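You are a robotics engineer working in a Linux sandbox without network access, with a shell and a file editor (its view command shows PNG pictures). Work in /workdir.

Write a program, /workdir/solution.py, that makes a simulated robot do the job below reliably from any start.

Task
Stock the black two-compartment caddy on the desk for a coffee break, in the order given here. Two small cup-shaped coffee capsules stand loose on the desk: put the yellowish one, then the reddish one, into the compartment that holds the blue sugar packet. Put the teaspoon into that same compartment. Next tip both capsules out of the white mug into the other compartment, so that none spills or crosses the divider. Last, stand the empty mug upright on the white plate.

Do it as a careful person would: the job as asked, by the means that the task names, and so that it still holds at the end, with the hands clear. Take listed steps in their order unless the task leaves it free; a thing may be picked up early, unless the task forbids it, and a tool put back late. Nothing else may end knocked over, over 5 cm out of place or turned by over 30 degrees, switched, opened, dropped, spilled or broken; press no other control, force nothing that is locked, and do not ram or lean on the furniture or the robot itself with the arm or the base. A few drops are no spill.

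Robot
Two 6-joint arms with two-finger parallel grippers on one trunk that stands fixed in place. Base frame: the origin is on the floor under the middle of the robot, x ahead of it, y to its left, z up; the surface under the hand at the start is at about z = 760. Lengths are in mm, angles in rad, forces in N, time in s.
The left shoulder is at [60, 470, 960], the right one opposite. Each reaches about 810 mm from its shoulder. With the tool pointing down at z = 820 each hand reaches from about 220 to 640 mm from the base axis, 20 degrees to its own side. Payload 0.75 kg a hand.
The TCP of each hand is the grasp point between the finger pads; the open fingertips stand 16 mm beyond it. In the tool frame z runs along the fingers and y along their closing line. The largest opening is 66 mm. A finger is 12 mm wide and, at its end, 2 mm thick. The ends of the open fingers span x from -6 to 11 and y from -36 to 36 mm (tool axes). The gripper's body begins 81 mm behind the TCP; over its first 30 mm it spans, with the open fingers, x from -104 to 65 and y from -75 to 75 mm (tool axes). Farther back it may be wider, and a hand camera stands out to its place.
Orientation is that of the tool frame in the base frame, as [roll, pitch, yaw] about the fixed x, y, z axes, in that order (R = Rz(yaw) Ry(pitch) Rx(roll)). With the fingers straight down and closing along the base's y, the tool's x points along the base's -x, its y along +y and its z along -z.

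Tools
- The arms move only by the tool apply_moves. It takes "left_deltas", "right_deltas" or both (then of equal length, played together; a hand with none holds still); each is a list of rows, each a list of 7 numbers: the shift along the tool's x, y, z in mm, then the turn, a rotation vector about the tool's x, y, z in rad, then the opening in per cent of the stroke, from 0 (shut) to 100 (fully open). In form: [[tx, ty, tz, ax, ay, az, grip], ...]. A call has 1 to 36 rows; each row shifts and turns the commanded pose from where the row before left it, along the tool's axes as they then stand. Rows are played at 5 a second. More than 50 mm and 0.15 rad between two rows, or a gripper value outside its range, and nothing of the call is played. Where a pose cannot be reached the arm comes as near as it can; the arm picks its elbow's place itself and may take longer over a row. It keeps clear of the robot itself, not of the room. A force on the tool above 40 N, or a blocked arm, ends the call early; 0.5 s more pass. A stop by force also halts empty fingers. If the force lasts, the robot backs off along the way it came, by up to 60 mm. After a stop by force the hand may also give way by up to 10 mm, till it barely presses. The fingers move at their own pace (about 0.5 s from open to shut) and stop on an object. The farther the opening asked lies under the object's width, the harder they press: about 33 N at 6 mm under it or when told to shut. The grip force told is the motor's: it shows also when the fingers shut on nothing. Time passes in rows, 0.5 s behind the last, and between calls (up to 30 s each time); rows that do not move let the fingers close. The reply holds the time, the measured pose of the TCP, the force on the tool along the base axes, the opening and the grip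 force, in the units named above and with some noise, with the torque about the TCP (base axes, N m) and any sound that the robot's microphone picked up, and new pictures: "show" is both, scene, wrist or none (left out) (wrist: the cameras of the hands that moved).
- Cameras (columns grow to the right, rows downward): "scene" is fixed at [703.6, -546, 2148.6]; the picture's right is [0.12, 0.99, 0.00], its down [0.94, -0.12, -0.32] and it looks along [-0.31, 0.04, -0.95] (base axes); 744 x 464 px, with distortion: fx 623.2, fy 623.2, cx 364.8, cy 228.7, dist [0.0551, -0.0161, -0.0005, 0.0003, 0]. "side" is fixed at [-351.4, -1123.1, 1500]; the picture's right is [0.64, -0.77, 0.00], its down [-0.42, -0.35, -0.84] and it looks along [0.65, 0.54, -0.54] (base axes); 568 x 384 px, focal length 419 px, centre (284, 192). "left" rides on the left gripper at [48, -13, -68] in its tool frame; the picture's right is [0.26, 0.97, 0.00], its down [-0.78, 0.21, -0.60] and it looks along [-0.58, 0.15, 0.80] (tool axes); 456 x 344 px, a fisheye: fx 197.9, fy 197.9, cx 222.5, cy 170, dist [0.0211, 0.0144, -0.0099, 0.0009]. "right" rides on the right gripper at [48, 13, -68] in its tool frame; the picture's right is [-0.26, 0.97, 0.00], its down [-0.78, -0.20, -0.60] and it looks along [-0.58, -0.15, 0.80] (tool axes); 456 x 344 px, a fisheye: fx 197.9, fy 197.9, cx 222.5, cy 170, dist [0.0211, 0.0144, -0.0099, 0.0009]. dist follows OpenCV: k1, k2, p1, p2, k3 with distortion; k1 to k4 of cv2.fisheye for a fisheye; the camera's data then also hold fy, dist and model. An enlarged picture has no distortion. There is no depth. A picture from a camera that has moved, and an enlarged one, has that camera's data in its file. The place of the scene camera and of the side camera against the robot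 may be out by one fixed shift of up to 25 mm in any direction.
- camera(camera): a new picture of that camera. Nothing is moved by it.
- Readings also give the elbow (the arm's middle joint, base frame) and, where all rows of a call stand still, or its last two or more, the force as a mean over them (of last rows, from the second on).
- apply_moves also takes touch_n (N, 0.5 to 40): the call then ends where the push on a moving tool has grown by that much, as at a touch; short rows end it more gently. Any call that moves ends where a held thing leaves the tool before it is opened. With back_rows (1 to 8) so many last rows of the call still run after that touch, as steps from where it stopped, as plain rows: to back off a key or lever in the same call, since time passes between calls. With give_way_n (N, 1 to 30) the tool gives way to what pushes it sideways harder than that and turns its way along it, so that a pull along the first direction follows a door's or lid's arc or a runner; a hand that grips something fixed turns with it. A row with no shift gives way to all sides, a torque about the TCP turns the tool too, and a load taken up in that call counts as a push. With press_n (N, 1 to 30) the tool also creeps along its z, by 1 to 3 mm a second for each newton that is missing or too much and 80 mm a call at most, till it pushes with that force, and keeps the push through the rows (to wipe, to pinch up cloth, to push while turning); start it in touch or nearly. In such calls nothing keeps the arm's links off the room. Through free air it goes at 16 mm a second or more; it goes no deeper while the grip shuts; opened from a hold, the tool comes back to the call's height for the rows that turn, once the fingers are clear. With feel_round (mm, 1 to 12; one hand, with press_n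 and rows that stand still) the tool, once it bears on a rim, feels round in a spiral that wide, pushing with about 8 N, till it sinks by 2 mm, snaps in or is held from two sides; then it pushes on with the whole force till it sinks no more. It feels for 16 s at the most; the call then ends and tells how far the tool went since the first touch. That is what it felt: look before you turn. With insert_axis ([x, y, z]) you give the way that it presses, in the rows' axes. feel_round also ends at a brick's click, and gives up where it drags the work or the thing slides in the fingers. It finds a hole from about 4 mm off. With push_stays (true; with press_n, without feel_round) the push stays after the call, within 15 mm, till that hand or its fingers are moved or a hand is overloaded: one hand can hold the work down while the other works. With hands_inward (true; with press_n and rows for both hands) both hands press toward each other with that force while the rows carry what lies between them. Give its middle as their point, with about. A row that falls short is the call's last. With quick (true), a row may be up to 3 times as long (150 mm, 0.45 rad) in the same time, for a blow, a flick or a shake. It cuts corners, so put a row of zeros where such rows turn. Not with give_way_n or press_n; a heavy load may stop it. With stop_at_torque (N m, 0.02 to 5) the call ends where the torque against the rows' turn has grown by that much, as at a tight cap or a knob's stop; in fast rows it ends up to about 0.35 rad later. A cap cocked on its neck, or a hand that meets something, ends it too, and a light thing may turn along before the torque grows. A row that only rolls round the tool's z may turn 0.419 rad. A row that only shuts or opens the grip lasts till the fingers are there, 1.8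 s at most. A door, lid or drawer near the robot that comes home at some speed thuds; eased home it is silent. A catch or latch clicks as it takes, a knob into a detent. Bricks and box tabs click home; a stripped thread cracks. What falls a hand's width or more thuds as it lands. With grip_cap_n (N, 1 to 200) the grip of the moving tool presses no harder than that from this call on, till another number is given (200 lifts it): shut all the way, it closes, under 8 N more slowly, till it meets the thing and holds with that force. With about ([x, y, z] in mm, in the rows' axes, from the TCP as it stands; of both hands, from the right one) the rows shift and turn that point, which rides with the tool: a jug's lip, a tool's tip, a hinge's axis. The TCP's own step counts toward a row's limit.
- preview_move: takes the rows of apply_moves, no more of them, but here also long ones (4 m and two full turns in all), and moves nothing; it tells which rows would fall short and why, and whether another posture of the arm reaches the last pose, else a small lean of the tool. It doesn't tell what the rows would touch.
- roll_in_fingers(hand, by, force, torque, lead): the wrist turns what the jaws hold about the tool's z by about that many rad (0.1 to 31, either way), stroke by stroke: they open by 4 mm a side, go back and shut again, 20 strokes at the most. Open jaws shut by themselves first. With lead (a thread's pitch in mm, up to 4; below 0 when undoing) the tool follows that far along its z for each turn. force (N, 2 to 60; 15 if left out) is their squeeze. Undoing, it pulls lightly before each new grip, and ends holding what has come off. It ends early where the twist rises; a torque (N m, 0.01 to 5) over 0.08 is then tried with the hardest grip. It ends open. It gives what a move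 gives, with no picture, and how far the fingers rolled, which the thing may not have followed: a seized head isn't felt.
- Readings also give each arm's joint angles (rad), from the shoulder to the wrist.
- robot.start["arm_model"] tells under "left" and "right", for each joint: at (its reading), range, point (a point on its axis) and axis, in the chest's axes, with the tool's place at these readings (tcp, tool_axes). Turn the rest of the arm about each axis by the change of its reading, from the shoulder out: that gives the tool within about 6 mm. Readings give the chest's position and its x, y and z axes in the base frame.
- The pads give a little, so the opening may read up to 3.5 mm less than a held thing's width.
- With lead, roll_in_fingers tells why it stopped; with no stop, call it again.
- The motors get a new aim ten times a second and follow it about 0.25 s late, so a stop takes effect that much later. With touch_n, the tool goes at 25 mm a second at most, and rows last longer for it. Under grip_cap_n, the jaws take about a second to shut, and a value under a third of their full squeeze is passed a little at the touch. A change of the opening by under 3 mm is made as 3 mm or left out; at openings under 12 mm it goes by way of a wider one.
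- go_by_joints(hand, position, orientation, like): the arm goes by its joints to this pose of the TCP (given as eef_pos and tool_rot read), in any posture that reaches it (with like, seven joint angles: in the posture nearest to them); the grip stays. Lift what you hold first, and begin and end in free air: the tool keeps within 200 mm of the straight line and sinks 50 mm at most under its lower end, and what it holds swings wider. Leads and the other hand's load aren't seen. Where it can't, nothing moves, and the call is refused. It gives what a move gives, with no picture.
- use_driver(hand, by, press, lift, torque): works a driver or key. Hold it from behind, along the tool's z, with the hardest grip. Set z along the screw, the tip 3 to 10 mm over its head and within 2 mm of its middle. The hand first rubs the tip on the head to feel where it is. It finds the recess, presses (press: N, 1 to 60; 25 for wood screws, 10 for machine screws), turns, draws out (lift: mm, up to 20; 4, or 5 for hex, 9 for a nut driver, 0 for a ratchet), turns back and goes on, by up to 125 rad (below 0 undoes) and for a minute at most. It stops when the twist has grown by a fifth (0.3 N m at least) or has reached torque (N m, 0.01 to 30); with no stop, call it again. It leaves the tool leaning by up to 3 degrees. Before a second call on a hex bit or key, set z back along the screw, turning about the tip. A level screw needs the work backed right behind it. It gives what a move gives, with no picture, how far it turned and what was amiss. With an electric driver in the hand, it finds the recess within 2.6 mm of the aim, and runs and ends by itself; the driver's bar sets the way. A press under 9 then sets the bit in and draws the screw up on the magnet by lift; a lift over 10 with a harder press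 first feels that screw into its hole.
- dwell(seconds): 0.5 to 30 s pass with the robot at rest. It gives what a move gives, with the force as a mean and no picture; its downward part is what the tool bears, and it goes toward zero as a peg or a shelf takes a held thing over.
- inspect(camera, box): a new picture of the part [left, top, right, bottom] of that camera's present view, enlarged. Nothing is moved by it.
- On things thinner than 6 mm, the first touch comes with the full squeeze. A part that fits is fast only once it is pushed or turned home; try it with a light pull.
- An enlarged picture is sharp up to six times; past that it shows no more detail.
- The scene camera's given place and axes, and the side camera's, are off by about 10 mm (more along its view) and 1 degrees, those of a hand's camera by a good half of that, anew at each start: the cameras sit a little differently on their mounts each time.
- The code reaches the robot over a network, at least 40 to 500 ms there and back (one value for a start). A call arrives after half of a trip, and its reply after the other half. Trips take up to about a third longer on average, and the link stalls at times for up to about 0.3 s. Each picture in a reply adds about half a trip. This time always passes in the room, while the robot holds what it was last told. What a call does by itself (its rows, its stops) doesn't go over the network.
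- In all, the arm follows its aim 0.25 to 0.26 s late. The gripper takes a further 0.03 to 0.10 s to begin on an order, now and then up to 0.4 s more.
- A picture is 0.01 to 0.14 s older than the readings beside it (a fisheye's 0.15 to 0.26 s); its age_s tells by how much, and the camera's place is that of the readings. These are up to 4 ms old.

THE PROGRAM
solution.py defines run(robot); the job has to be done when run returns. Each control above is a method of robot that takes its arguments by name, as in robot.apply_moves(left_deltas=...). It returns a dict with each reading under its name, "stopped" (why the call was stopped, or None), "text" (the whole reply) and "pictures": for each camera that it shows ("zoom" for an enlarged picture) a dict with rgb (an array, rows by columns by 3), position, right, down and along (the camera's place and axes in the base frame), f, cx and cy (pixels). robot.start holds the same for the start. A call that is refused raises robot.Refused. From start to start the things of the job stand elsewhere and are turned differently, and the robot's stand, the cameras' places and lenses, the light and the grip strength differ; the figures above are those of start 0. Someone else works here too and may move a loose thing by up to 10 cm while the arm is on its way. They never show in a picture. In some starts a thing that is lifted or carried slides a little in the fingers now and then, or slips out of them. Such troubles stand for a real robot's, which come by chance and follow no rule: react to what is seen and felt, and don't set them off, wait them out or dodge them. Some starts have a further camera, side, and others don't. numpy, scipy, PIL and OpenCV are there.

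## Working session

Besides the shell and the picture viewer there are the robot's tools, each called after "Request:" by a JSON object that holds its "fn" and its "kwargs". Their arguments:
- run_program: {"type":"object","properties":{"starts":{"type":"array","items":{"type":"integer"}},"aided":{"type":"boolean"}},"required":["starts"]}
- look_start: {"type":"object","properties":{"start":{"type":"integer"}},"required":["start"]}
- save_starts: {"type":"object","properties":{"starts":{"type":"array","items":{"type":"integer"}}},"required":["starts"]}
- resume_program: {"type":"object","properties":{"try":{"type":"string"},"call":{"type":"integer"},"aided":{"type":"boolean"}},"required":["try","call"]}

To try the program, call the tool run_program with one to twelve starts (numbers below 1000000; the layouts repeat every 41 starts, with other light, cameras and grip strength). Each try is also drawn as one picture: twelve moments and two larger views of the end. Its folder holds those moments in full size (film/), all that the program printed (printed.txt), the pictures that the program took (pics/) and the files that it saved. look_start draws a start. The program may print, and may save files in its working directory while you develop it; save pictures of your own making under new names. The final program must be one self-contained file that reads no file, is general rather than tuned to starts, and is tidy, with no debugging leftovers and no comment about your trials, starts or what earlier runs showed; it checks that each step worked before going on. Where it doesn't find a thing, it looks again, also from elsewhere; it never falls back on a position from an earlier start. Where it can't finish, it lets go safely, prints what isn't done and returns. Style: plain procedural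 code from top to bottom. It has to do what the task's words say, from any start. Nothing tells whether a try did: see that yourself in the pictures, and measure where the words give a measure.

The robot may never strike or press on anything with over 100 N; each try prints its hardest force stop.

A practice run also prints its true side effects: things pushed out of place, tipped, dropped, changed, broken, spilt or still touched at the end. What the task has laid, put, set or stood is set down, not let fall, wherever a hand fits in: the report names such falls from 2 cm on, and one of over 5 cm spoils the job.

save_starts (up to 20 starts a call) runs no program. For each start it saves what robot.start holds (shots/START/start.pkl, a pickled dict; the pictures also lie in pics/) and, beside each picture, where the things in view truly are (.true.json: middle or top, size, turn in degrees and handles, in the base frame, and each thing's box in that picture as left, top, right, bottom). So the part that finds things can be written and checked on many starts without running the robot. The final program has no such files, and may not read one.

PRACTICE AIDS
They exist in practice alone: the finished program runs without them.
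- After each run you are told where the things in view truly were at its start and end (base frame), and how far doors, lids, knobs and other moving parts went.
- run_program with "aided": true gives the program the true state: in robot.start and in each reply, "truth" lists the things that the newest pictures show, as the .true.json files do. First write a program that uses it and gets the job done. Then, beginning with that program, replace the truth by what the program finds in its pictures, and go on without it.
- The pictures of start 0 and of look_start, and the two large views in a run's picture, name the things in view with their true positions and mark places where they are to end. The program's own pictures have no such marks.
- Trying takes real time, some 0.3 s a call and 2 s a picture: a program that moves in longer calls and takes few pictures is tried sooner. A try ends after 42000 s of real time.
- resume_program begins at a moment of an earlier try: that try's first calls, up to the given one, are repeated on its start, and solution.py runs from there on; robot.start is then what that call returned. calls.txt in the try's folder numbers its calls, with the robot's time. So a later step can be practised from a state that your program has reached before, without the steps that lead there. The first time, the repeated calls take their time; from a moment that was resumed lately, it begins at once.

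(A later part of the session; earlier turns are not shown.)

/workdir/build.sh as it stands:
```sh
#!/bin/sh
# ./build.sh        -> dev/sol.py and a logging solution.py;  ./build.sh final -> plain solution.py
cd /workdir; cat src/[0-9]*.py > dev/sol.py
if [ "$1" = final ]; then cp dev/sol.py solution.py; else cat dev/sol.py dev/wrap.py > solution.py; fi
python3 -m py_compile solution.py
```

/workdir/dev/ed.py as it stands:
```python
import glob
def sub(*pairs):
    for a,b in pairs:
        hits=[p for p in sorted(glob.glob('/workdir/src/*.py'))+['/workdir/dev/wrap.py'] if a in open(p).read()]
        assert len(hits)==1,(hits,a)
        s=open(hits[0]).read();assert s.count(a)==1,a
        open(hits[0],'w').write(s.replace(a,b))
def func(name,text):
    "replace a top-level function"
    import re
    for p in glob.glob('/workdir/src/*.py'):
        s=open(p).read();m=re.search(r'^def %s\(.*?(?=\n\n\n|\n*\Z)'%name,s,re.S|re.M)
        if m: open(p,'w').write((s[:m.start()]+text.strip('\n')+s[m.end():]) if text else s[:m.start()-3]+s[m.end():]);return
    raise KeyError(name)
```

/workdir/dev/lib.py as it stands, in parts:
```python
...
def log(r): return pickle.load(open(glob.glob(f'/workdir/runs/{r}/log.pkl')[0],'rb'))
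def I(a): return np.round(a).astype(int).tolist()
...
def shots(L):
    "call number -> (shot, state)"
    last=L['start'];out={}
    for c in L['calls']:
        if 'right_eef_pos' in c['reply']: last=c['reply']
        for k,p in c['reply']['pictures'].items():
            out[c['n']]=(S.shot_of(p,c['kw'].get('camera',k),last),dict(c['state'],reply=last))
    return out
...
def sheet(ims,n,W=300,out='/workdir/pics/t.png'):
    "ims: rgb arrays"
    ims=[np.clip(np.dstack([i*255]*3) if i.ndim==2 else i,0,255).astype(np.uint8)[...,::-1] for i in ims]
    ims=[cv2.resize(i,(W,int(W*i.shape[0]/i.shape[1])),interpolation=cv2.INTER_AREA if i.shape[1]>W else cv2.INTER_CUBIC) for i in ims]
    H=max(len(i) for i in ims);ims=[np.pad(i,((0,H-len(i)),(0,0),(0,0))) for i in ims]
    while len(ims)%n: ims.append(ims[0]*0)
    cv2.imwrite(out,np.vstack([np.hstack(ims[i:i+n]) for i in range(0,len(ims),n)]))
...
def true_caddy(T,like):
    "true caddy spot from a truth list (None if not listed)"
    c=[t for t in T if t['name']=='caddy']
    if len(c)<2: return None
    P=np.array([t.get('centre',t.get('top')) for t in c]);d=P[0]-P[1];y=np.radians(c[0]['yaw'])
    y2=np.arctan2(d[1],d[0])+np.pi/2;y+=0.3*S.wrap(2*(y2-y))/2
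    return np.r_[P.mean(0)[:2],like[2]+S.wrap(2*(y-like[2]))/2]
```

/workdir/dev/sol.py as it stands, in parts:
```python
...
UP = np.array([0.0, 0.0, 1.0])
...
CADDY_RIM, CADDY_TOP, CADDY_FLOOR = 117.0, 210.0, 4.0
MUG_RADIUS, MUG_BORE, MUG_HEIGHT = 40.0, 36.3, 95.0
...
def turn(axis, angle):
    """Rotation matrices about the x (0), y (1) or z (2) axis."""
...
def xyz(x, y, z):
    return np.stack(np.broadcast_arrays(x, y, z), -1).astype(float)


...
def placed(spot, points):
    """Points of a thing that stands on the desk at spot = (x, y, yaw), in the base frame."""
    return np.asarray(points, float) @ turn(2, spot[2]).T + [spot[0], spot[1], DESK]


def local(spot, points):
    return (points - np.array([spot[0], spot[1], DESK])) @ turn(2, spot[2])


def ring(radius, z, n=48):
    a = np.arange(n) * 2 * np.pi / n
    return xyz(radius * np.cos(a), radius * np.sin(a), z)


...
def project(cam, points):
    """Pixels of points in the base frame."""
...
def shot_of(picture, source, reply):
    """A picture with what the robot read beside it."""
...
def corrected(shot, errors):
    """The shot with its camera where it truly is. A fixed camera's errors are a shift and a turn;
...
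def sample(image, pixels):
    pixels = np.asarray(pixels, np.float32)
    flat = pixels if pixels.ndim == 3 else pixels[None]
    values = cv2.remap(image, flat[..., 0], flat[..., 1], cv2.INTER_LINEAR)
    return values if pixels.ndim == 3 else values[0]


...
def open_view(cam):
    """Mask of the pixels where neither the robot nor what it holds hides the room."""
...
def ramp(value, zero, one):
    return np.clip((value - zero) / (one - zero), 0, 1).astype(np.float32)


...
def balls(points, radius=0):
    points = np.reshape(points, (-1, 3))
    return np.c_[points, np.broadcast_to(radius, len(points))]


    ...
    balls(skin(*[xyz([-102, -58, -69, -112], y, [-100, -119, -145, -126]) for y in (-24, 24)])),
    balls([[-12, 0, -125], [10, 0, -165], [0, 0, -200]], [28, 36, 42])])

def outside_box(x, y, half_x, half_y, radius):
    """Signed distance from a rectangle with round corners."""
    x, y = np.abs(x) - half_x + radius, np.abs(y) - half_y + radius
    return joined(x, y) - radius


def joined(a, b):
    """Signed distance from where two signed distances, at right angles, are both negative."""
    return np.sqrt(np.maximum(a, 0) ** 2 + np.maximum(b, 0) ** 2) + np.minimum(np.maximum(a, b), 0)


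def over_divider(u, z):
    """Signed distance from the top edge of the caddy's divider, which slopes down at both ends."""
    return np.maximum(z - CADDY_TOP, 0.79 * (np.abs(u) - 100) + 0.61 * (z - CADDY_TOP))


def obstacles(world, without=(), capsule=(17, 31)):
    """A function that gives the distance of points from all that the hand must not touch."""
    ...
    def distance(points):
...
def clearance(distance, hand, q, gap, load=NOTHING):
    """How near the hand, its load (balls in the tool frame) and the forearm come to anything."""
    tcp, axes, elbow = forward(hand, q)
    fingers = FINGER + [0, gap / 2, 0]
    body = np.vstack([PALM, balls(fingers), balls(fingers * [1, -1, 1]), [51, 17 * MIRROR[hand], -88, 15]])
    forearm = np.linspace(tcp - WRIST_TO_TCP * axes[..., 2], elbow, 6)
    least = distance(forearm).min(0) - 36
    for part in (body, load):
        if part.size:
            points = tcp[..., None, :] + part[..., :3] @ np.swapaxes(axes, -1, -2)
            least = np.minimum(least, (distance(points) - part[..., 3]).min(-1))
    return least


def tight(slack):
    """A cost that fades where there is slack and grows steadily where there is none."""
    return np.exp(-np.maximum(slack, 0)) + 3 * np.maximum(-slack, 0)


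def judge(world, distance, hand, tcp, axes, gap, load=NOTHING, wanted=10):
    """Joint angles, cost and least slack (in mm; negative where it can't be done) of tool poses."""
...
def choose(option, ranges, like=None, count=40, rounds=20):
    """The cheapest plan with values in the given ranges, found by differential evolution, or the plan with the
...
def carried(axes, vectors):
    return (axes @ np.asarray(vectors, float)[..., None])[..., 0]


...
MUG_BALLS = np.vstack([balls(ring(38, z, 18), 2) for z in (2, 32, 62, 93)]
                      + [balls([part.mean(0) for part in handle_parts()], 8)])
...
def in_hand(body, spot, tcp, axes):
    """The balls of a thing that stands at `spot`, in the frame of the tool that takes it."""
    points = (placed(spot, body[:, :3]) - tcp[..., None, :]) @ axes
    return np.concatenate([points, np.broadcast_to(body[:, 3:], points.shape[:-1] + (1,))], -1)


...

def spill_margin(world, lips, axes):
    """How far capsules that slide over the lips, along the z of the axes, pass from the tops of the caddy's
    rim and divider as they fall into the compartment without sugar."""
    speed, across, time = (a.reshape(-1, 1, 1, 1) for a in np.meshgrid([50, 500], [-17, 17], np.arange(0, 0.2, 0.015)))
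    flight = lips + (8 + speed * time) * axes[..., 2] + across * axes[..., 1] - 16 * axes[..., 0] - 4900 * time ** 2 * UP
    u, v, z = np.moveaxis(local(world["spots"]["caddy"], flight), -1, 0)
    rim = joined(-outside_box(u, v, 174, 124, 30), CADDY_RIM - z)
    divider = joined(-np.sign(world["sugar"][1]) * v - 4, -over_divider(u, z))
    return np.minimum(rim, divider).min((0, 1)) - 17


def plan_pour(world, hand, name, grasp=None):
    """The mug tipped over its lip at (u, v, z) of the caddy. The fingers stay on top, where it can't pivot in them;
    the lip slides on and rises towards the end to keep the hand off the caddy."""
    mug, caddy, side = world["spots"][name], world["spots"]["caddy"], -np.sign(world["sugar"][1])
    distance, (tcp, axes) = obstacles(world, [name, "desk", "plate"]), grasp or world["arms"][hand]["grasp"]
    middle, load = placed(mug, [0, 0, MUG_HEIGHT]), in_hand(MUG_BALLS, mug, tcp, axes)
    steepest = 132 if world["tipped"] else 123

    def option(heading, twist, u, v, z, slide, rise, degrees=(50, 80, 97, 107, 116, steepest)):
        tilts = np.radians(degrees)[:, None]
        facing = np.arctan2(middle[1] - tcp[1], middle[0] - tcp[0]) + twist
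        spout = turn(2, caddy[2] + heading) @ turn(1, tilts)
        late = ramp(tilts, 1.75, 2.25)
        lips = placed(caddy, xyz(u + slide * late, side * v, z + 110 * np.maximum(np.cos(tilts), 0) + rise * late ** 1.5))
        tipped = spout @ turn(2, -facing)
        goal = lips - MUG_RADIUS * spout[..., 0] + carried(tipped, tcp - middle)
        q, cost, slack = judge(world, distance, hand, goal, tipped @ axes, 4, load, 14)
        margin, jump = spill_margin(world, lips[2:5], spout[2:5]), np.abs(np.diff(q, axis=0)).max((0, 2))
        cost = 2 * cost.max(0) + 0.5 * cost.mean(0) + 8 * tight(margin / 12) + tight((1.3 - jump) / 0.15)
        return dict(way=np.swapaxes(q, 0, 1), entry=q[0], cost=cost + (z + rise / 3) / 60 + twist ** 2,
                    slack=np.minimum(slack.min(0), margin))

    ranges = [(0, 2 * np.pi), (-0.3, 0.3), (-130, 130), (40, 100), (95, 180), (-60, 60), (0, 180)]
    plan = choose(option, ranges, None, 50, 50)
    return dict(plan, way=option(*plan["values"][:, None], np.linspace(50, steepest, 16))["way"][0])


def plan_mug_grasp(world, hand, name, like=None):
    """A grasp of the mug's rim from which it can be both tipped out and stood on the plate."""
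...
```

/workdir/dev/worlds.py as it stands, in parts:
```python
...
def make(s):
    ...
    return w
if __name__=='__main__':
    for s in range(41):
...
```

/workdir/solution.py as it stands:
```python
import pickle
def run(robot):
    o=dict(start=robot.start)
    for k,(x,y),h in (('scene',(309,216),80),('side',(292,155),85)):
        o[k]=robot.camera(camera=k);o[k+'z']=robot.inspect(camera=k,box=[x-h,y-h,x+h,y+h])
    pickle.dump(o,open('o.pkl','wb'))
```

View /workdir/pics/t.png

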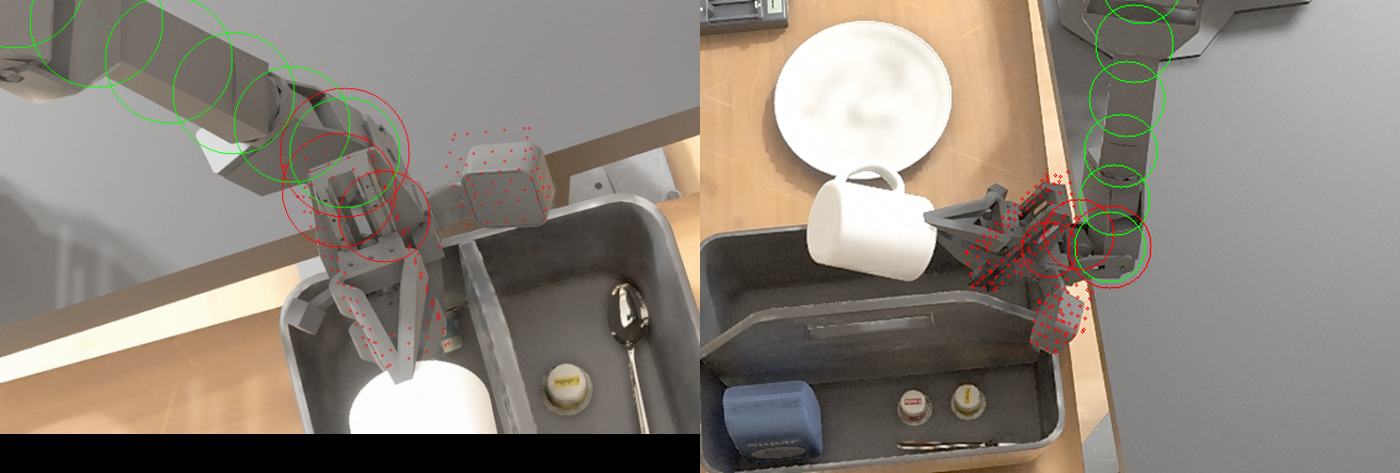

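```bash
cd /workdir/dev && cp -r ../src ../src_v3 && python3 - <<'E'
from ed import *
sub(("least = distance(forearm).min(0) - 36","least = (np.moveaxis(distance(forearm), 0, -1) - [36, 52, 40, 36, 36, 36]).min(-1)"),
    ("[28, 36, 42]","[28, 34, 38]"))
func('spill_margin','''
def spill_margin(world, lips, heading):
    """How far capsules that fall from the lips stay from crossing the caddy's rim or divider. They may
    glance off the gripper, which is in front of the lip, and fly back as fast as they fly on."""
    time = np.arange(0, 0.2, 0.02)[:, None, None]
    flights = ring(1, 0, 8) * ([17, 17, 0] + time * [500, 220, 0]) + [10, 0, 5] - 4900 * time ** 2 * UP
    flights = lips[..., None, :] + flights.reshape(-1, 3) @ turn(2, -heading)
    u, v, z = np.moveaxis(local(world["spots"]["caddy"], flights), -1, 0)
    rim = joined(-outside_box(u, v, 174, 124, 30), CADDY_RIM - z)
    divider = joined(-np.sign(world["sugar"][1]) * v - 4, -over_divider(u, z))
    return np.minimum(rim, divider).min(-1)
''')
func('plan_pour','''
def plan_pour(world, hand, name, grasp=None):
    """The mug tipped over its lip at (u, v, z) of the caddy. The fingers stay on top, where it can't pivot in them;
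    the lip slides on and rises towards the end to keep the hand off the caddy."""
    mug, caddy, side = world["spots"][name], world["spots"]["caddy"], -np.sign(world["sugar"][1])
    distance, (tcp, axes) = obstacles(world, [name, "desk", "plate"]), grasp or world["arms"][hand]["grasp"]
    middle, load = placed(mug, [0, 0, MUG_HEIGHT]), in_hand(MUG_BALLS, mug, tcp, axes)
    steepest = 134 if world["tipped"] else 125

    def option(heading, twist, u, v, z, slide, rise, degrees=(50, 80, 97, 108, 117, steepest)):
        tilts = np.radians(degrees)[:, None]
        facing = np.arctan2(middle[1] - tcp[1], middle[0] - tcp[0]) + twist
        spout = turn(2, caddy[2] + heading) @ turn(1, tilts)
        late = ramp(tilts, 1.8, 2.35)
        lips = placed(caddy, xyz(u + slide * late, side * v, z + 110 * np.maximum(np.cos(tilts), 0) + rise * late ** 1.5))
        tipped = spout @ turn(2, -facing)
        goal = lips - MUG_RADIUS * spout[..., 0] + carried(tipped, tcp - middle)
        q, cost, slack = judge(world, distance, hand, goal, tipped @ axes, 4, load, 14)
        margin, jump = spill_margin(world, lips[3:], caddy[2] + heading), np.abs(np.diff(q, axis=0)).max((0, 2))
        cost = 2 * cost.max(0) + 0.5 * cost.mean(0) + 2 * tight(margin / 15).mean(0) + tight((1.3 - jump) / 0.15)
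        return dict(way=np.swapaxes(q, 0, 1), entry=q[0], cost=cost + (z + rise / 3) / 100 + twist ** 2, slack=slack.min(0), margin=margin.T, lips=local(caddy, lips)[3:, :, 2].T)

    ranges = [(0, 2 * np.pi), (-0.3, 0.3), (-130, 130), (40, 100), (95, 180), (-60, 60), (0, 180)]
    plan = choose(option, ranges, None, 50, 50)
    return dict(plan, way=option(*plan["values"][:, None], np.linspace(50, steepest, 16))["way"][0])
''')
E
cat > t_pour.py <<'E'
from worlds import *
from multiprocessing import Pool
import os
def one(s):
        f='/tmp/w%d.pkl'%s
        if not os.path.exists(f): w=make(s);w.pop('robot');pickle.dump(w,open(f,'wb'))
        w=pickle.load(open(f,'rb'));o=''
        t=time.time();P=[];old=S.plan_pour
        def f(*a): r=old(*a);P.append((a[3][0],r));return r
        S.plan_pour=f;p=S.plan_mug_grasp(w,'right','mug');S.plan_pour=old
        q=[r for k,r in P if k is p['tcp']][0]
        o+='%d %s s%d m%s z%s %s %s q%s %s %.0fs\n'%(s,I(np.degrees(p['values'][:3])),q['slack'],I(q.get('margin',0)),I(q.get('lips',0)),I(np.degrees(q['values'][:2])),I(q['values'][[2,3,5]]),I(np.degrees(q['way'][-1,3:5])),[round(float(r['cost']),1) for k,r in P],time.time()-t)
        return o.replace(', ',',')
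if __name__=='__main__':
  for o in Pool(2).imap(one,[int(a) for a in sys.argv[1:]]): print(o,end='')
E
../build.sh; OMP_NUM_THREADS=1 python3 t_pour.py 0 1 2 3 4 5 6 7 8 9 10 11 12 13 20 24 28 33
```

```text
0 [73,57,-1] s17 m[30,20,11] z[121,159,207] [182,5] [-73,65,56] q[128,117] [4.0,3.2] 3s
1 [80,-57,0] s17 m[28,23,18] z[142,165,195] [165,-7] [-79,65,36] q[-133,112] [3.2,3.6] 3s
2 [81,57,-1] s15 m[8,8,8] z[174,174,175] [218,17] [124,59,-28] q[124,111] [5.6,3.8] 3s
3 [80,-57,0] s18 m[31,25,20] z[119,142,170] [180,2] [-73,65,14] q[-125,110] [2.5,2.7] 3s
4 [80,-57,-1] s18 m[18,16,11] z[152,169,189] [158,-12] [-88,68,8] q[-134,111] [3.5,5.5] 3s
5 [80,57,-3] s16 m[8,9,9] z[175,186,199] [209,8] [126,57,-58] q[128,109] [7.4,3.9] 3s
6 [80,57,-1] s15 m[8,8,8] z[174,174,175] [219,12] [122,59,-16] q[124,111] [8.1,3.9] 3s
7 [77,57,0] s13 m[23,15,7] z[117,151,193] [189,8] [-74,73,27] q[129,120] [7.4,3.8] 3s
8 [83,57,-4] s14 m[9,9,9] z[173,173,174] [216,10] [120,58,-15] q[133,100] [5.0,3.8] 3s
9 [80,-57,0] s17 m[33,24,18] z[120,153,193] [180,2] [-75,62,51] q[-125,115] [2.8,3.0] 3s
10 [85,-57,0] s17 m[33,25,17] z[118,149,187] [181,2] [-75,63,38] q[-120,114] [2.7,2.8] 3s
11 [77,-57,-1] s17 m[15,14,8] z[153,168,187] [154,-14] [-93,69,8] q[-135,111] [3.7,5.4] 3s
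12 [90,57,-1] s12 m[9,9,9] z[173,174,174] [217,7] [120,58,-13] q[139,95] [4.4,4.1] 3s
13 [81,57,0] s16 m[6,9,9] z[176,187,199] [213,10] [126,54,-39] q[129,109] [4.8,3.9] 3s
20 [80,57,-2] s15 m[7,7,7] z[175,175,175] [219,3] [125,59,-28] q[128,105] [5.7,3.8] 3s
24 [82,57,-1] s15 m[22,12,7] z[120,156,201] [188,11] [-73,73,48] q[134,118] [4.8,3.9] 3s
28 [80,57,-1] s16 m[7,8,8] z[176,187,200] [213,-4] [125,55,-34] q[128,109] [4.5,4.0] 3s
33 [81,57,-1] s15 m[8,8,8] z[174,174,174] [219,11] [122,58,-16] q[125,110] [4.7,3.8] 3s
```

```bash
cd /workdir/dev && python3 - <<'E'
from ed import *
sub(("np.arange(0, 0.2, 0.02)[:, None, None]","np.sqrt(np.arange(0, 160, 5) / 4900)[:, None, None]"),("ring(1, 0, 8) * ([17","ring(1, 0, 12) * ([17"),("2 * tight(margin / 15).mean(0)","4 * tight(margin / 15).mean(0)"))
E
../build.sh; OMP_NUM_THREADS=1 python3 t_pour.py 2 5 6 8 12 13 20 28 33 11
```

```text
2 [80,57,-1] s11 m[8,17,15] z[182,192,204] [205,11] [115,49,-59] q[132,109] [7.0,5.0] 3s
5 [81,57,-4] s10 m[32,21,12] z[113,150,195] [186,4] [-77,65,43] q[129,121] [7.0,4.4] 3s
6 [80,57,-1] s11 m[8,17,15] z[182,191,203] [207,11] [114,49,-51] q[133,110] [9.5,5.1] 3s
8 [81,57,-4] s11 m[7,16,14] z[182,191,202] [207,11] [114,50,-49] q[139,99] [7.2,5.2] 3s
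12 [90,57,-1] s10 m[8,8,8] z[172,172,172] [216,11] [118,57,-46] q[139,98] [5.7,5.7] 3s
13 [81,57,0] s11 m[13,12,9] z[182,191,203] [206,-4] [108,55,-48] q[134,110] [10.8,5.3] 3s
20 [80,57,-2] s11 m[7,17,15] z[182,191,202] [208,-6] [115,49,-55] q[137,103] [8.4,5.1] 3s
28 [80,57,-1] s11 m[8,18,15] z[182,192,203] [207,10] [115,49,-56] q[133,110] [9.1,5.1] 3s
33 [80,57,-1] s11 m[8,17,15] z[182,192,203] [206,10] [115,49,-60] q[133,109] [8.4,5.1] 3s
11 [76,-57,-3] s11 m[22,19,15] z[144,155,169] [153,-15] [-89,66,6] q[-135,112] [4.4,7.2] 3s
```

```bash
cd /workdir/dev && python3 - <<'E'
from ed import *
sub(("4 * tight(margin / 15).mean(0)","3 * tight(margin / 15).mean(0)"))
E
cat > mk_held.py <<'E'
from lib import *
D=[]
for f in sorted(glob.glob('../runs/%s*/log.txt'%sys.argv[1])):
    r=f.split('/')[2];L=log(r);sh=shots(L);tc=None
    for c in L['calls']:
        st=c['state']
        if 'caddy' in st.get('spots',{}):
            t=true_caddy(c['reply'].get('truth',[]),st['spots']['caddy']);tc=tc if t is None else t
        if c['n'] in sh and c['k']=='camera':
            s,st=sh[c['n']];h=s['source'];T=[t for t in c['reply'].get('truth',[]) if t['name']=='coffee mug']
            if h in st['arms'] and st['arms'][h]['holds']=='mug' and T:
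                cam=S.corrected(s,st['errors']);P=S.placed(st['spots']['caddy'],S.local(tc,np.array(T[0]['centre'])))
                D.append(dict(id=r[1:3]+'_'+r[9:]+':%d'%c['n'],cam=cam,grasp=st['arms'][h]['grasp'],mug=st['spots']['mug'],true=(P-cam['tcp'])@cam['tool']))
pickle.dump(D,open('/tmp/held.pkl','wb'));print(len(D))
E
python3 mk_held.py 0[12][4-7]
cat > t_held.py <<'E'
from lib import *
from sol import *
def measure(cam,mug,tcp,axes):
    slide, pivot = (a.ravel() for a in np.meshgrid(np.arange(-8, 44, 1.0), np.arange(-0.5, 0.51, 0.025)))
    tcps, tools = tcp + slide[:, None] * UP, axes @ turn(1, pivot)
    image, view = cv2.GaussianBlur(np.log(cam["rgb"][..., 2].astype(np.float32) + 20), (0, 0), 1), open_view(cam)
    inner, rim, outer = (project(cam, cam["tcp"] + in_hand(balls(ring(r, MUG_HEIGHT-1)), mug, tcps, tools)[..., :3] @ cam["tool"].T) for r in (34.5, 38, 41.5))
    score = sum(ramp(np.abs(sample(image, rim) - sample(image, side)+0.02), 0.02, 0.3)*(0.5+0.5*(sample(image, rim) > sample(image, side))) * sample(view, side) for side in (inner, outer))
    score=(score.sum(1)/(sample(view,rim).sum(1)+10))*(1-pivot**2)
    b = np.argmax(score)
    return slide[b],pivot[b],score[b],tcps[b],tools[b],rim[b]
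ims=[];o=[]
for d in pickle.load(open('/tmp/held.pkl','rb')):
    s,p,sc,t,a,px=measure(dict(d['cam'],held=[]),d['mug'],*d['grasp']);c=balls([19,0,47.5])
    e0=d['true']-in_hand(c,d['mug'],*d['grasp'])[0,:3];e1=d['true']-in_hand(c,d['mug'],t,a)[0,:3]
    o.append('%s s%d p%d %.2f %s>%s'%(d['id'],s,p*57.3,sc,I(e0[::2]),I(e1[::2])))
    im=d['cam']['rgb'].copy()
    for k in px: cv2.circle(im,tuple(I(k)),2,(255,0,0),-1)
    cv2.putText(im,d['id'],(5,20),0,.7,(255,255,0),2)
    if np.linalg.norm(e1[::2])>9: ims.append(im)
print(' | '.join(o).replace(', ',','));sheet(ims[:15],5,300)
E
../build.sh; python3 t_held.py
```

```text
62
14_44:110 s-3 p-2 1.19 [2,1]>[1,5] | 14_44:113 s0 p0 1.12 [5,1]>[5,1] | 14_44:115 s-1 p-2 1.03 [4,1]>[2,3] | 14_55:124 s0 p0 1.27 [-1,2]>[-1,2] | 14_55:127 s1 p-1 1.10 [3,4]>[2,3] | 14_57:108 s-3 p2 1.19 [-1,0]>[0,2] | 14_57:111 s-4 p0 1.00 [2,1]>[2,5] | 14_57:113 s-3 p0 0.96 [1,1]>[1,4] | 14_61:103 s-4 p8 1.01 [1,-3]>[6,5] | 14_61:106 s-4 p7 0.98 [4,0]>[7,7] | 14_72:94 s1 p-1 0.99 [5,1]>[5,0] | 14_72:97 s-1 p5 0.91 [3,0]>[5,5] | 14_73:102 s-8 p7 0.98 [2,0]>[6,5] | 14_73:105 s-8 p7 0.88 [3,2]>[7,8] | 14_73:107 s-8 p7 0.90 [2,2]>[6,8] | 15_58:110 s-6 p15 1.01 [3,2]>[11,4] | 15_58:113 s-6 p15 0.78 [1,0]>[9,1] | 15_65:109 s-1 p7 1.13 [-3,-2]>[2,-3] | 15_65:112 s-5 p14 1.14 [3,-1]>[11,0] | 16_42:45 s-8 p-17 0.64 [36,1]>[20,7] | 16_42:48 s-8 p-18 0.67 [35,2]>[18,7] | 16_42:51 s-8 p-18 0.67 [35,2]>[18,8] | 16_42:54 s-8 p-20 0.70 [35,1]>[18,6] | 16_42:57 s-8 p-18 0.70 [35,2]>[18,8] | 16_42:60 s-8 p-18 0.66 [33,4]>[16,9] | 16_42:63 s3 p-11 0.67 [33,4]>[26,0] | 16_42:66 s-6 p-18 0.71 [30,6]>[14,9] | 16_65:44 s-8 p0 0.63 [12,19]>[6,24] | 16_65:100 s4 p-18 0.39 [30,9]>[29,-5] | 16_67:96 s-3 p-20 0.69 [40,3]>[24,4] | 17_100:97 s41 p5 0.66 [1,1]>[9,-42] | 17_100:103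 s43 p2 0.50 [-1,-1]>[3,-45] | 17_100:106 s43 p4 0.57 [-3,3]>[4,-41] | 17_100:109 s5 p-10 0.64 [-3,3]>[-10,2] | 17_100:112 s39 p5 0.64 [-4,3]>[4,-37] | 17_100:115 s38 p7 0.65 [-4,3]>[6,-37] | 17_100:118 s40 p10 0.61 [-4,3]>[10,-39] | 17_115:100 s3 p4 0.87 [-1,0]>[2,-1] | 17_115:106 s2 p4 1.21 [-4,0]>[-1,0] | 17_115:109 s4 p-1 0.87 [-2,2]>[-3,-3] | 17_115:111 s4 p0 0.84 [-2,2]>[-2,-2] | 17_117:95 s-4 p-1 1.12 [4,1]>[3,6] | 17_117:101 s-4 p-2 1.29 [-2,0]>[-3,5] | 17_117:104 s-3 p-4 1.04 [4,1]>[2,6] | 17_117:106 s-3 p-2 1.03 [4,2]>[3,6] | 17_84:92 s3 p2 0.88 [-2,2]>[0,0] | 17_84:98 s4 p4 1.07 [-1,1]>[1,-2] | 17_84:101 s4 p-1 0.87 [-3,1]>[-4,-3] | 17_86:89 s3 p-1 1.26 [-1,1]>[-2,-2] | 17_86:95 s3 p0 1.30 [-2,2]>[-2,-1] | 17_86:98 s1 p-2 1.04 [-3,0]>[-5,0] | 17_88:176 s2 p2 0.88 [-4,0]>[-2,-1] | 17_90:118 s3 p5 1.19 [3,0]>[6,-4] | 17_90:124 s3 p5 1.28 [-5,1]>[-1,-4] | 17_90:127 s2 p8 1.05 [5,-1]>[11,-6] | 17_92:122 s12 p4 1.33 [-1,17]>[2,4] | 17_92:128 s11 p-8 1.31 [6,11]>[-1,3] | 17_92:131 s12 p-8 1.07 [7,11]>[0,2] | 26_90:18 s38 p4 1.13 [-4,33]>[2,-3] | 26_90:26 s41 p2 1.13 [-6,35]>[-1,-5] | 26_90:35 s43 p2 0.85 [-1,33]>[4,-9] | 26_90:38 s43 p5 0.49 [0,50]>[8,9]
```

```bash
cd /workdir/dev && cat > h4.py <<'E'
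from lib import *
L=log('017_start100');sh=shots(L);ims=[]
for n in (92,97,103,106,109,112):
    s,st=sh[n];im=s['rgb'].copy();cam=S.corrected(s,st['errors']);a=st['arms']['right']
    if a['holds']:
        P=S.in_hand(S.balls(S.ring(38,95,24)),st['spots']['mug'],*a['grasp'])[:,:3]
        for p in S.project(cam,cam['tcp']+P@cam['tool'].T): cv2.circle(im,tuple(I(p)),2,(255,0,0),-1)
    for p in S.project(cam,S.placed(st['spots']['plate'],S.ring(99.5,19))): cv2.circle(im,tuple(I(p)),2,(0,255,0),-1)
    cv2.putText(im,'%d'%n,(5,20),0,.6,(255,255,0),2);ims.append(im)
sheet(ims,3,400)
E
python3 h4.py
```

```text
(no output)
```

View /workdir/pics/t.png

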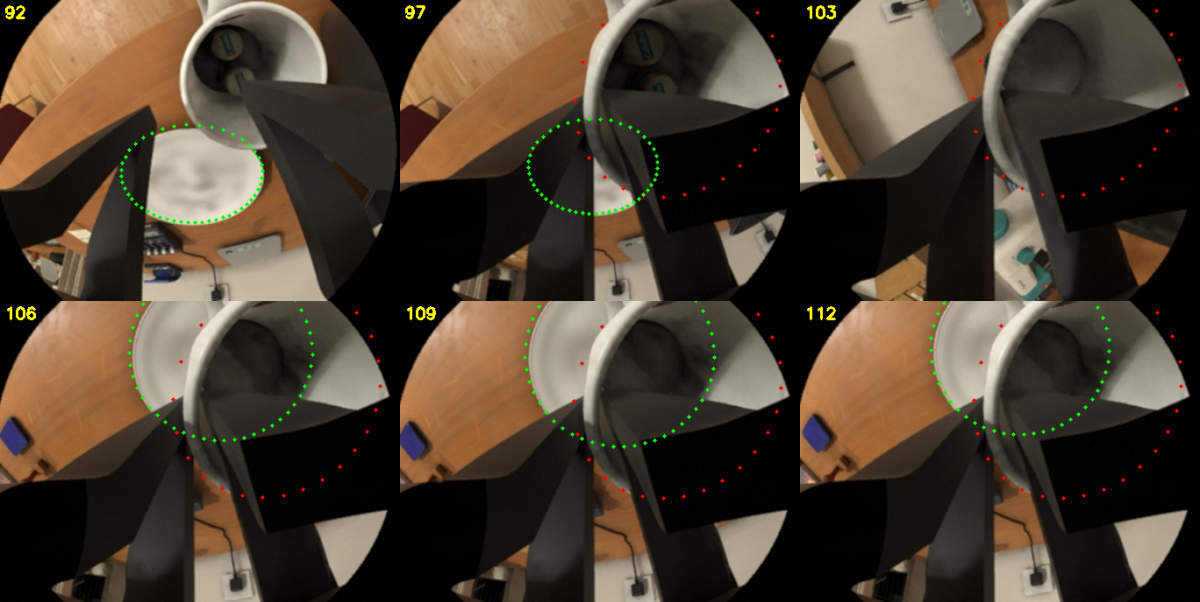

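```bash
cd /workdir/dev && python3 - <<'E'
from lib import *
o=[]
for s in list(range(60))+[100]:
    d=load(s) if s<60 else log('017_start100')['start'];p=d['pictures']['right'];sh=S.shot_of(p,'right',d)
    o.append((tuple(I(sh['mount'][0])),s,I(10*sh['mount'][1][:,2]),p.get('model','')[:1],round(p['f']),p['rgb'].shape[1]))
import collections
M=np.array([k[0] for k in o]);print(M.min(0),np.median(M,0),M.max(0))
print(' '.join(str(k) for k in sorted(o) if np.abs(np.array(k[0])-[48,13,-68]).max()>9 or k[3]!='f').replace(', ',','))
E
```

```text
[ 47  12 -68] [ 48.  12. -68.] [ 49  12 -66]
```

```bash
cd /workdir/dev && python3 - <<'E'
from lib import *
for r,ns in (('017_start100',(6,20,92,97)),('017_start86',(89,))):
    L=log(r);sh=shots(L)
    p=L['start']['pictures']['right'];print({k:v for k,v in p.items() if k not in('rgb','right','down','along','position')})
    for n in sh:
        s=sh[n][0]
        if s['source']=='right' and s.get('model') and (n in ns or n<9): print(n,I(s['mount'][0]),np.round(s['mount'][1][:,2],2),s['f'],s['rgb'].shape)
ims=[L['start']['pictures']['right']['rgb'] for L in map(log,('017_start100','017_start86','017_start115','017_start117'))];sheet(ims,4,300)
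E
```

```text
{'f': 197.9, 'cx': 222.5, 'cy': 170.0, 'fy': 197.9, 'dist': array([ 0.02,  0.01, -0.01,  0.  ]), 'model': 'fisheye', 'age_s': 0.196}
3 [47, 13, -67] [-0.58 -0.16  0.8 ] 197.9 (344, 456, 3)
5 [48, 12, -68] [-0.58 -0.15  0.8 ] 197.9 (344, 456, 3)
7 [48, 12, -67] [-0.58 -0.15  0.8 ] 197.9 (344, 456, 3)
92 [48, 12, -67] [-0.58 -0.15  0.8 ] 197.9 (344, 456, 3)
97 [48, 12, -68] [-0.58 -0.15  0.8 ] 197.9 (344, 456, 3)
{'f': 197.9, 'cx': 222.5, 'cy': 170.0, 'fy': 197.9, 'dist': array([ 0.02,  0.01, -0.01,  0.  ]), 'model': 'fisheye', 'age_s': 0.217}
3 [48, 12, -68] [-0.58 -0.15  0.8 ] 197.9 (344, 456, 3)
5 [48, 12, -67] [-0.58 -0.15  0.8 ] 197.9 (344, 456, 3)
7 [48, 12, -67] [-0.58 -0.15  0.8 ] 197.9 (344, 456, 3)
89 [48, 12, -68] [-0.58 -0.15  0.8 ] 197.9 (344, 456, 3)
```

View /workdir/pics/t.png

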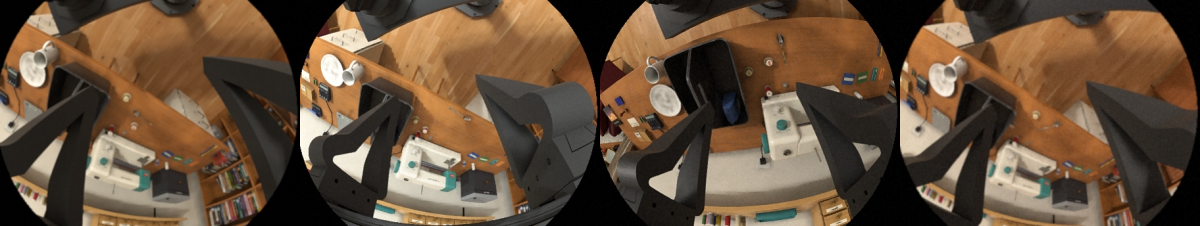

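```bash
cd /workdir/dev && grep -h "calibrate \[" ../runs/01[4-7]*/log.txt | sed -E 's/.*array\(\[[^]]*\]\), array\(\[([^]]*)\]\), array.*/\1/' | tr -d ' ' | tr '\n' '|'; echo; cat > t_held.py <<'E'
from lib import *
from sol import *
def rim_edges(cam, mug, tcp, axes):
    band = balls([ring(r, MUG_HEIGHT, 40) for r in np.arange(29, 48, 1.5)])
    pixels = project(cam, cam["tcp"] + in_hand(band, mug, tcp, axes)[..., :3] @ cam["tool"].T)
    image = cv2.GaussianBlur(np.log(cam["rgb"][..., 2].astype(np.float32) + 20), (0, 0), 1)
    light, seen = (sample(i, pixels).reshape(len(tcp), -1, 40) for i in (image, open_view(cam)))
    edges = ramp(np.abs(np.diff(light, axis=1)), 0, 0.2)
    return ((edges - edges.mean(1, keepdims=True)) * seen.min(1, keepdims=True)).reshape(len(tcp), -1)
def measure(cam,mug,tcp,axes,ref):
    slide, pivot = (a.ravel() for a in np.meshgrid(np.arange(-3, 44, 1.5), np.arange(-0.4, 0.41, 0.04)))
    tcps, tools = tcp + slide[:, None] * UP, axes @ turn(1, pivot)
    e=rim_edges(cam,mug,tcps,tools)
    score=e@ref/np.linalg.norm(e,axis=1)/np.linalg.norm(ref)*(1-pivot**2)
    b = np.argmax(score)
    return slide[b],pivot[b],score[b],tcps[b],tools[b],score[abs(slide-slide[b])>10].max()
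o=[];R={}
for d in pickle.load(open('/tmp/held.pkl','rb')):
    if d['id'][:2]=='16': continue
    cam=dict(d['cam'],held=[]);k=d['id'][3:].split(':')[0]
    if k not in R: R[k]=rim_edges(cam,d['mug'],d['grasp'][0][None],d['grasp'][1])[0];continue
    s,p,sc,t,a,s2=measure(cam,d['mug'],*d['grasp'],R[k]);c=balls([19,0,47.5])
    e0=d['true']-in_hand(c,d['mug'],*d['grasp'])[0,:3];e1=d['true']-in_hand(c,d['mug'],t,a)[0,:3]
    o.append('%s s%d p%d %.2f/%.2f'%(d['id'][3:],s,p*57.3,sc,s2)+(' %s>%s'%(I(e0[::2]),I(e1[::2])) if abs(s)>3 else ''))
print(' | '.join(o).replace(', ',',').replace('0.','.'))
E
python3 t_held.py
```

```text
3.57,5.24,-3.13|5.98,7.21,-5.32|3.78,-0.52,-13.58|2.04,1.87,-4.71|-9.97,-3.37,4.27|-3.96,1.79,-1.5|4.95,1.02,-2.05|-5.87,5.69,1.84|-9.8,-3.13,4.34|-4.54,1.77,8.77|-3.27,5.48,4.69|-3.11,6.24,-0.66|-4.43,2.89,9.28|3.36,2.94,1.2|-18.7,-1.98,12.68|1.62,-0.37,2.68|-5.12,8.16,11.24|-6.54,0.03,0.65|-1.63,7.9,-7.69|-2.72,-0.28,3.24|-4.79,-2.54,5.05|4.89,-1.36,-4.36|
44:113 s3 p0 .58/.27 | 44:115 s1 p0 .62/.24 | 55:127 s1 p0 .75/.36 | 57:111 s0 p0 .45/.23 | 57:113 s1 p-2 .46/.28 | 61:106 s1 p-2 .59/.26 | 72:97 s1 p0 .48/.17 | 73:105 s-3 p2 .33/.25 | 73:107 s1 p0 .34/.17 | 58:113 s1 p0 .76/.57 | 65:112 s0 p0 .53/.18 | 100:103 s-3 p-22 nan/nan | 100:106 s-3 p-22 nan/nan | 100:109 s-3 p-22 nan/nan | 100:112 s-3 p-22 nan/nan | 100:115 s-3 p-22 nan/nan | 100:118 s-3 p-22 nan/nan | 115:106 s0 p0 .47/.21 | 115:109 s1 p-4 .63/.14 | 115:111 s1 p-2 .68/.14 | 117:101 s-1 p0 .66/.37 | 117:104 s0 p0 .79/.40 | 117:106 s0 p-2 .73/.37 | 84:98 s-1 p2 .36/.23 | 84:101 s0 p0 .62/.20 | 86:95 s0 p-2 .64/.44 | 86:98 s0 p-2 .63/.38 | 90:124 s0 p0 .68/.21 | 90:127 s0 p0 .70/.08 | 92:128 s-3 p-4 .58/.19 | 92:131 s-3 p-4 .54/.18 | 90:18 s-3 p-22 nan/.00 | 90:26 s-3 p-22 nan/.00 | 90:35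 s-3 p-22 nan/.00 | 90:38 s-3 p-22 nan/.00/workdir/dev/t_held.py:14: RuntimeWarning: invalid value encountered in divide
  score=e@ref/np.linalg.norm(e,axis=1)/np.linalg.norm(ref)*(1-pivot**2)
```

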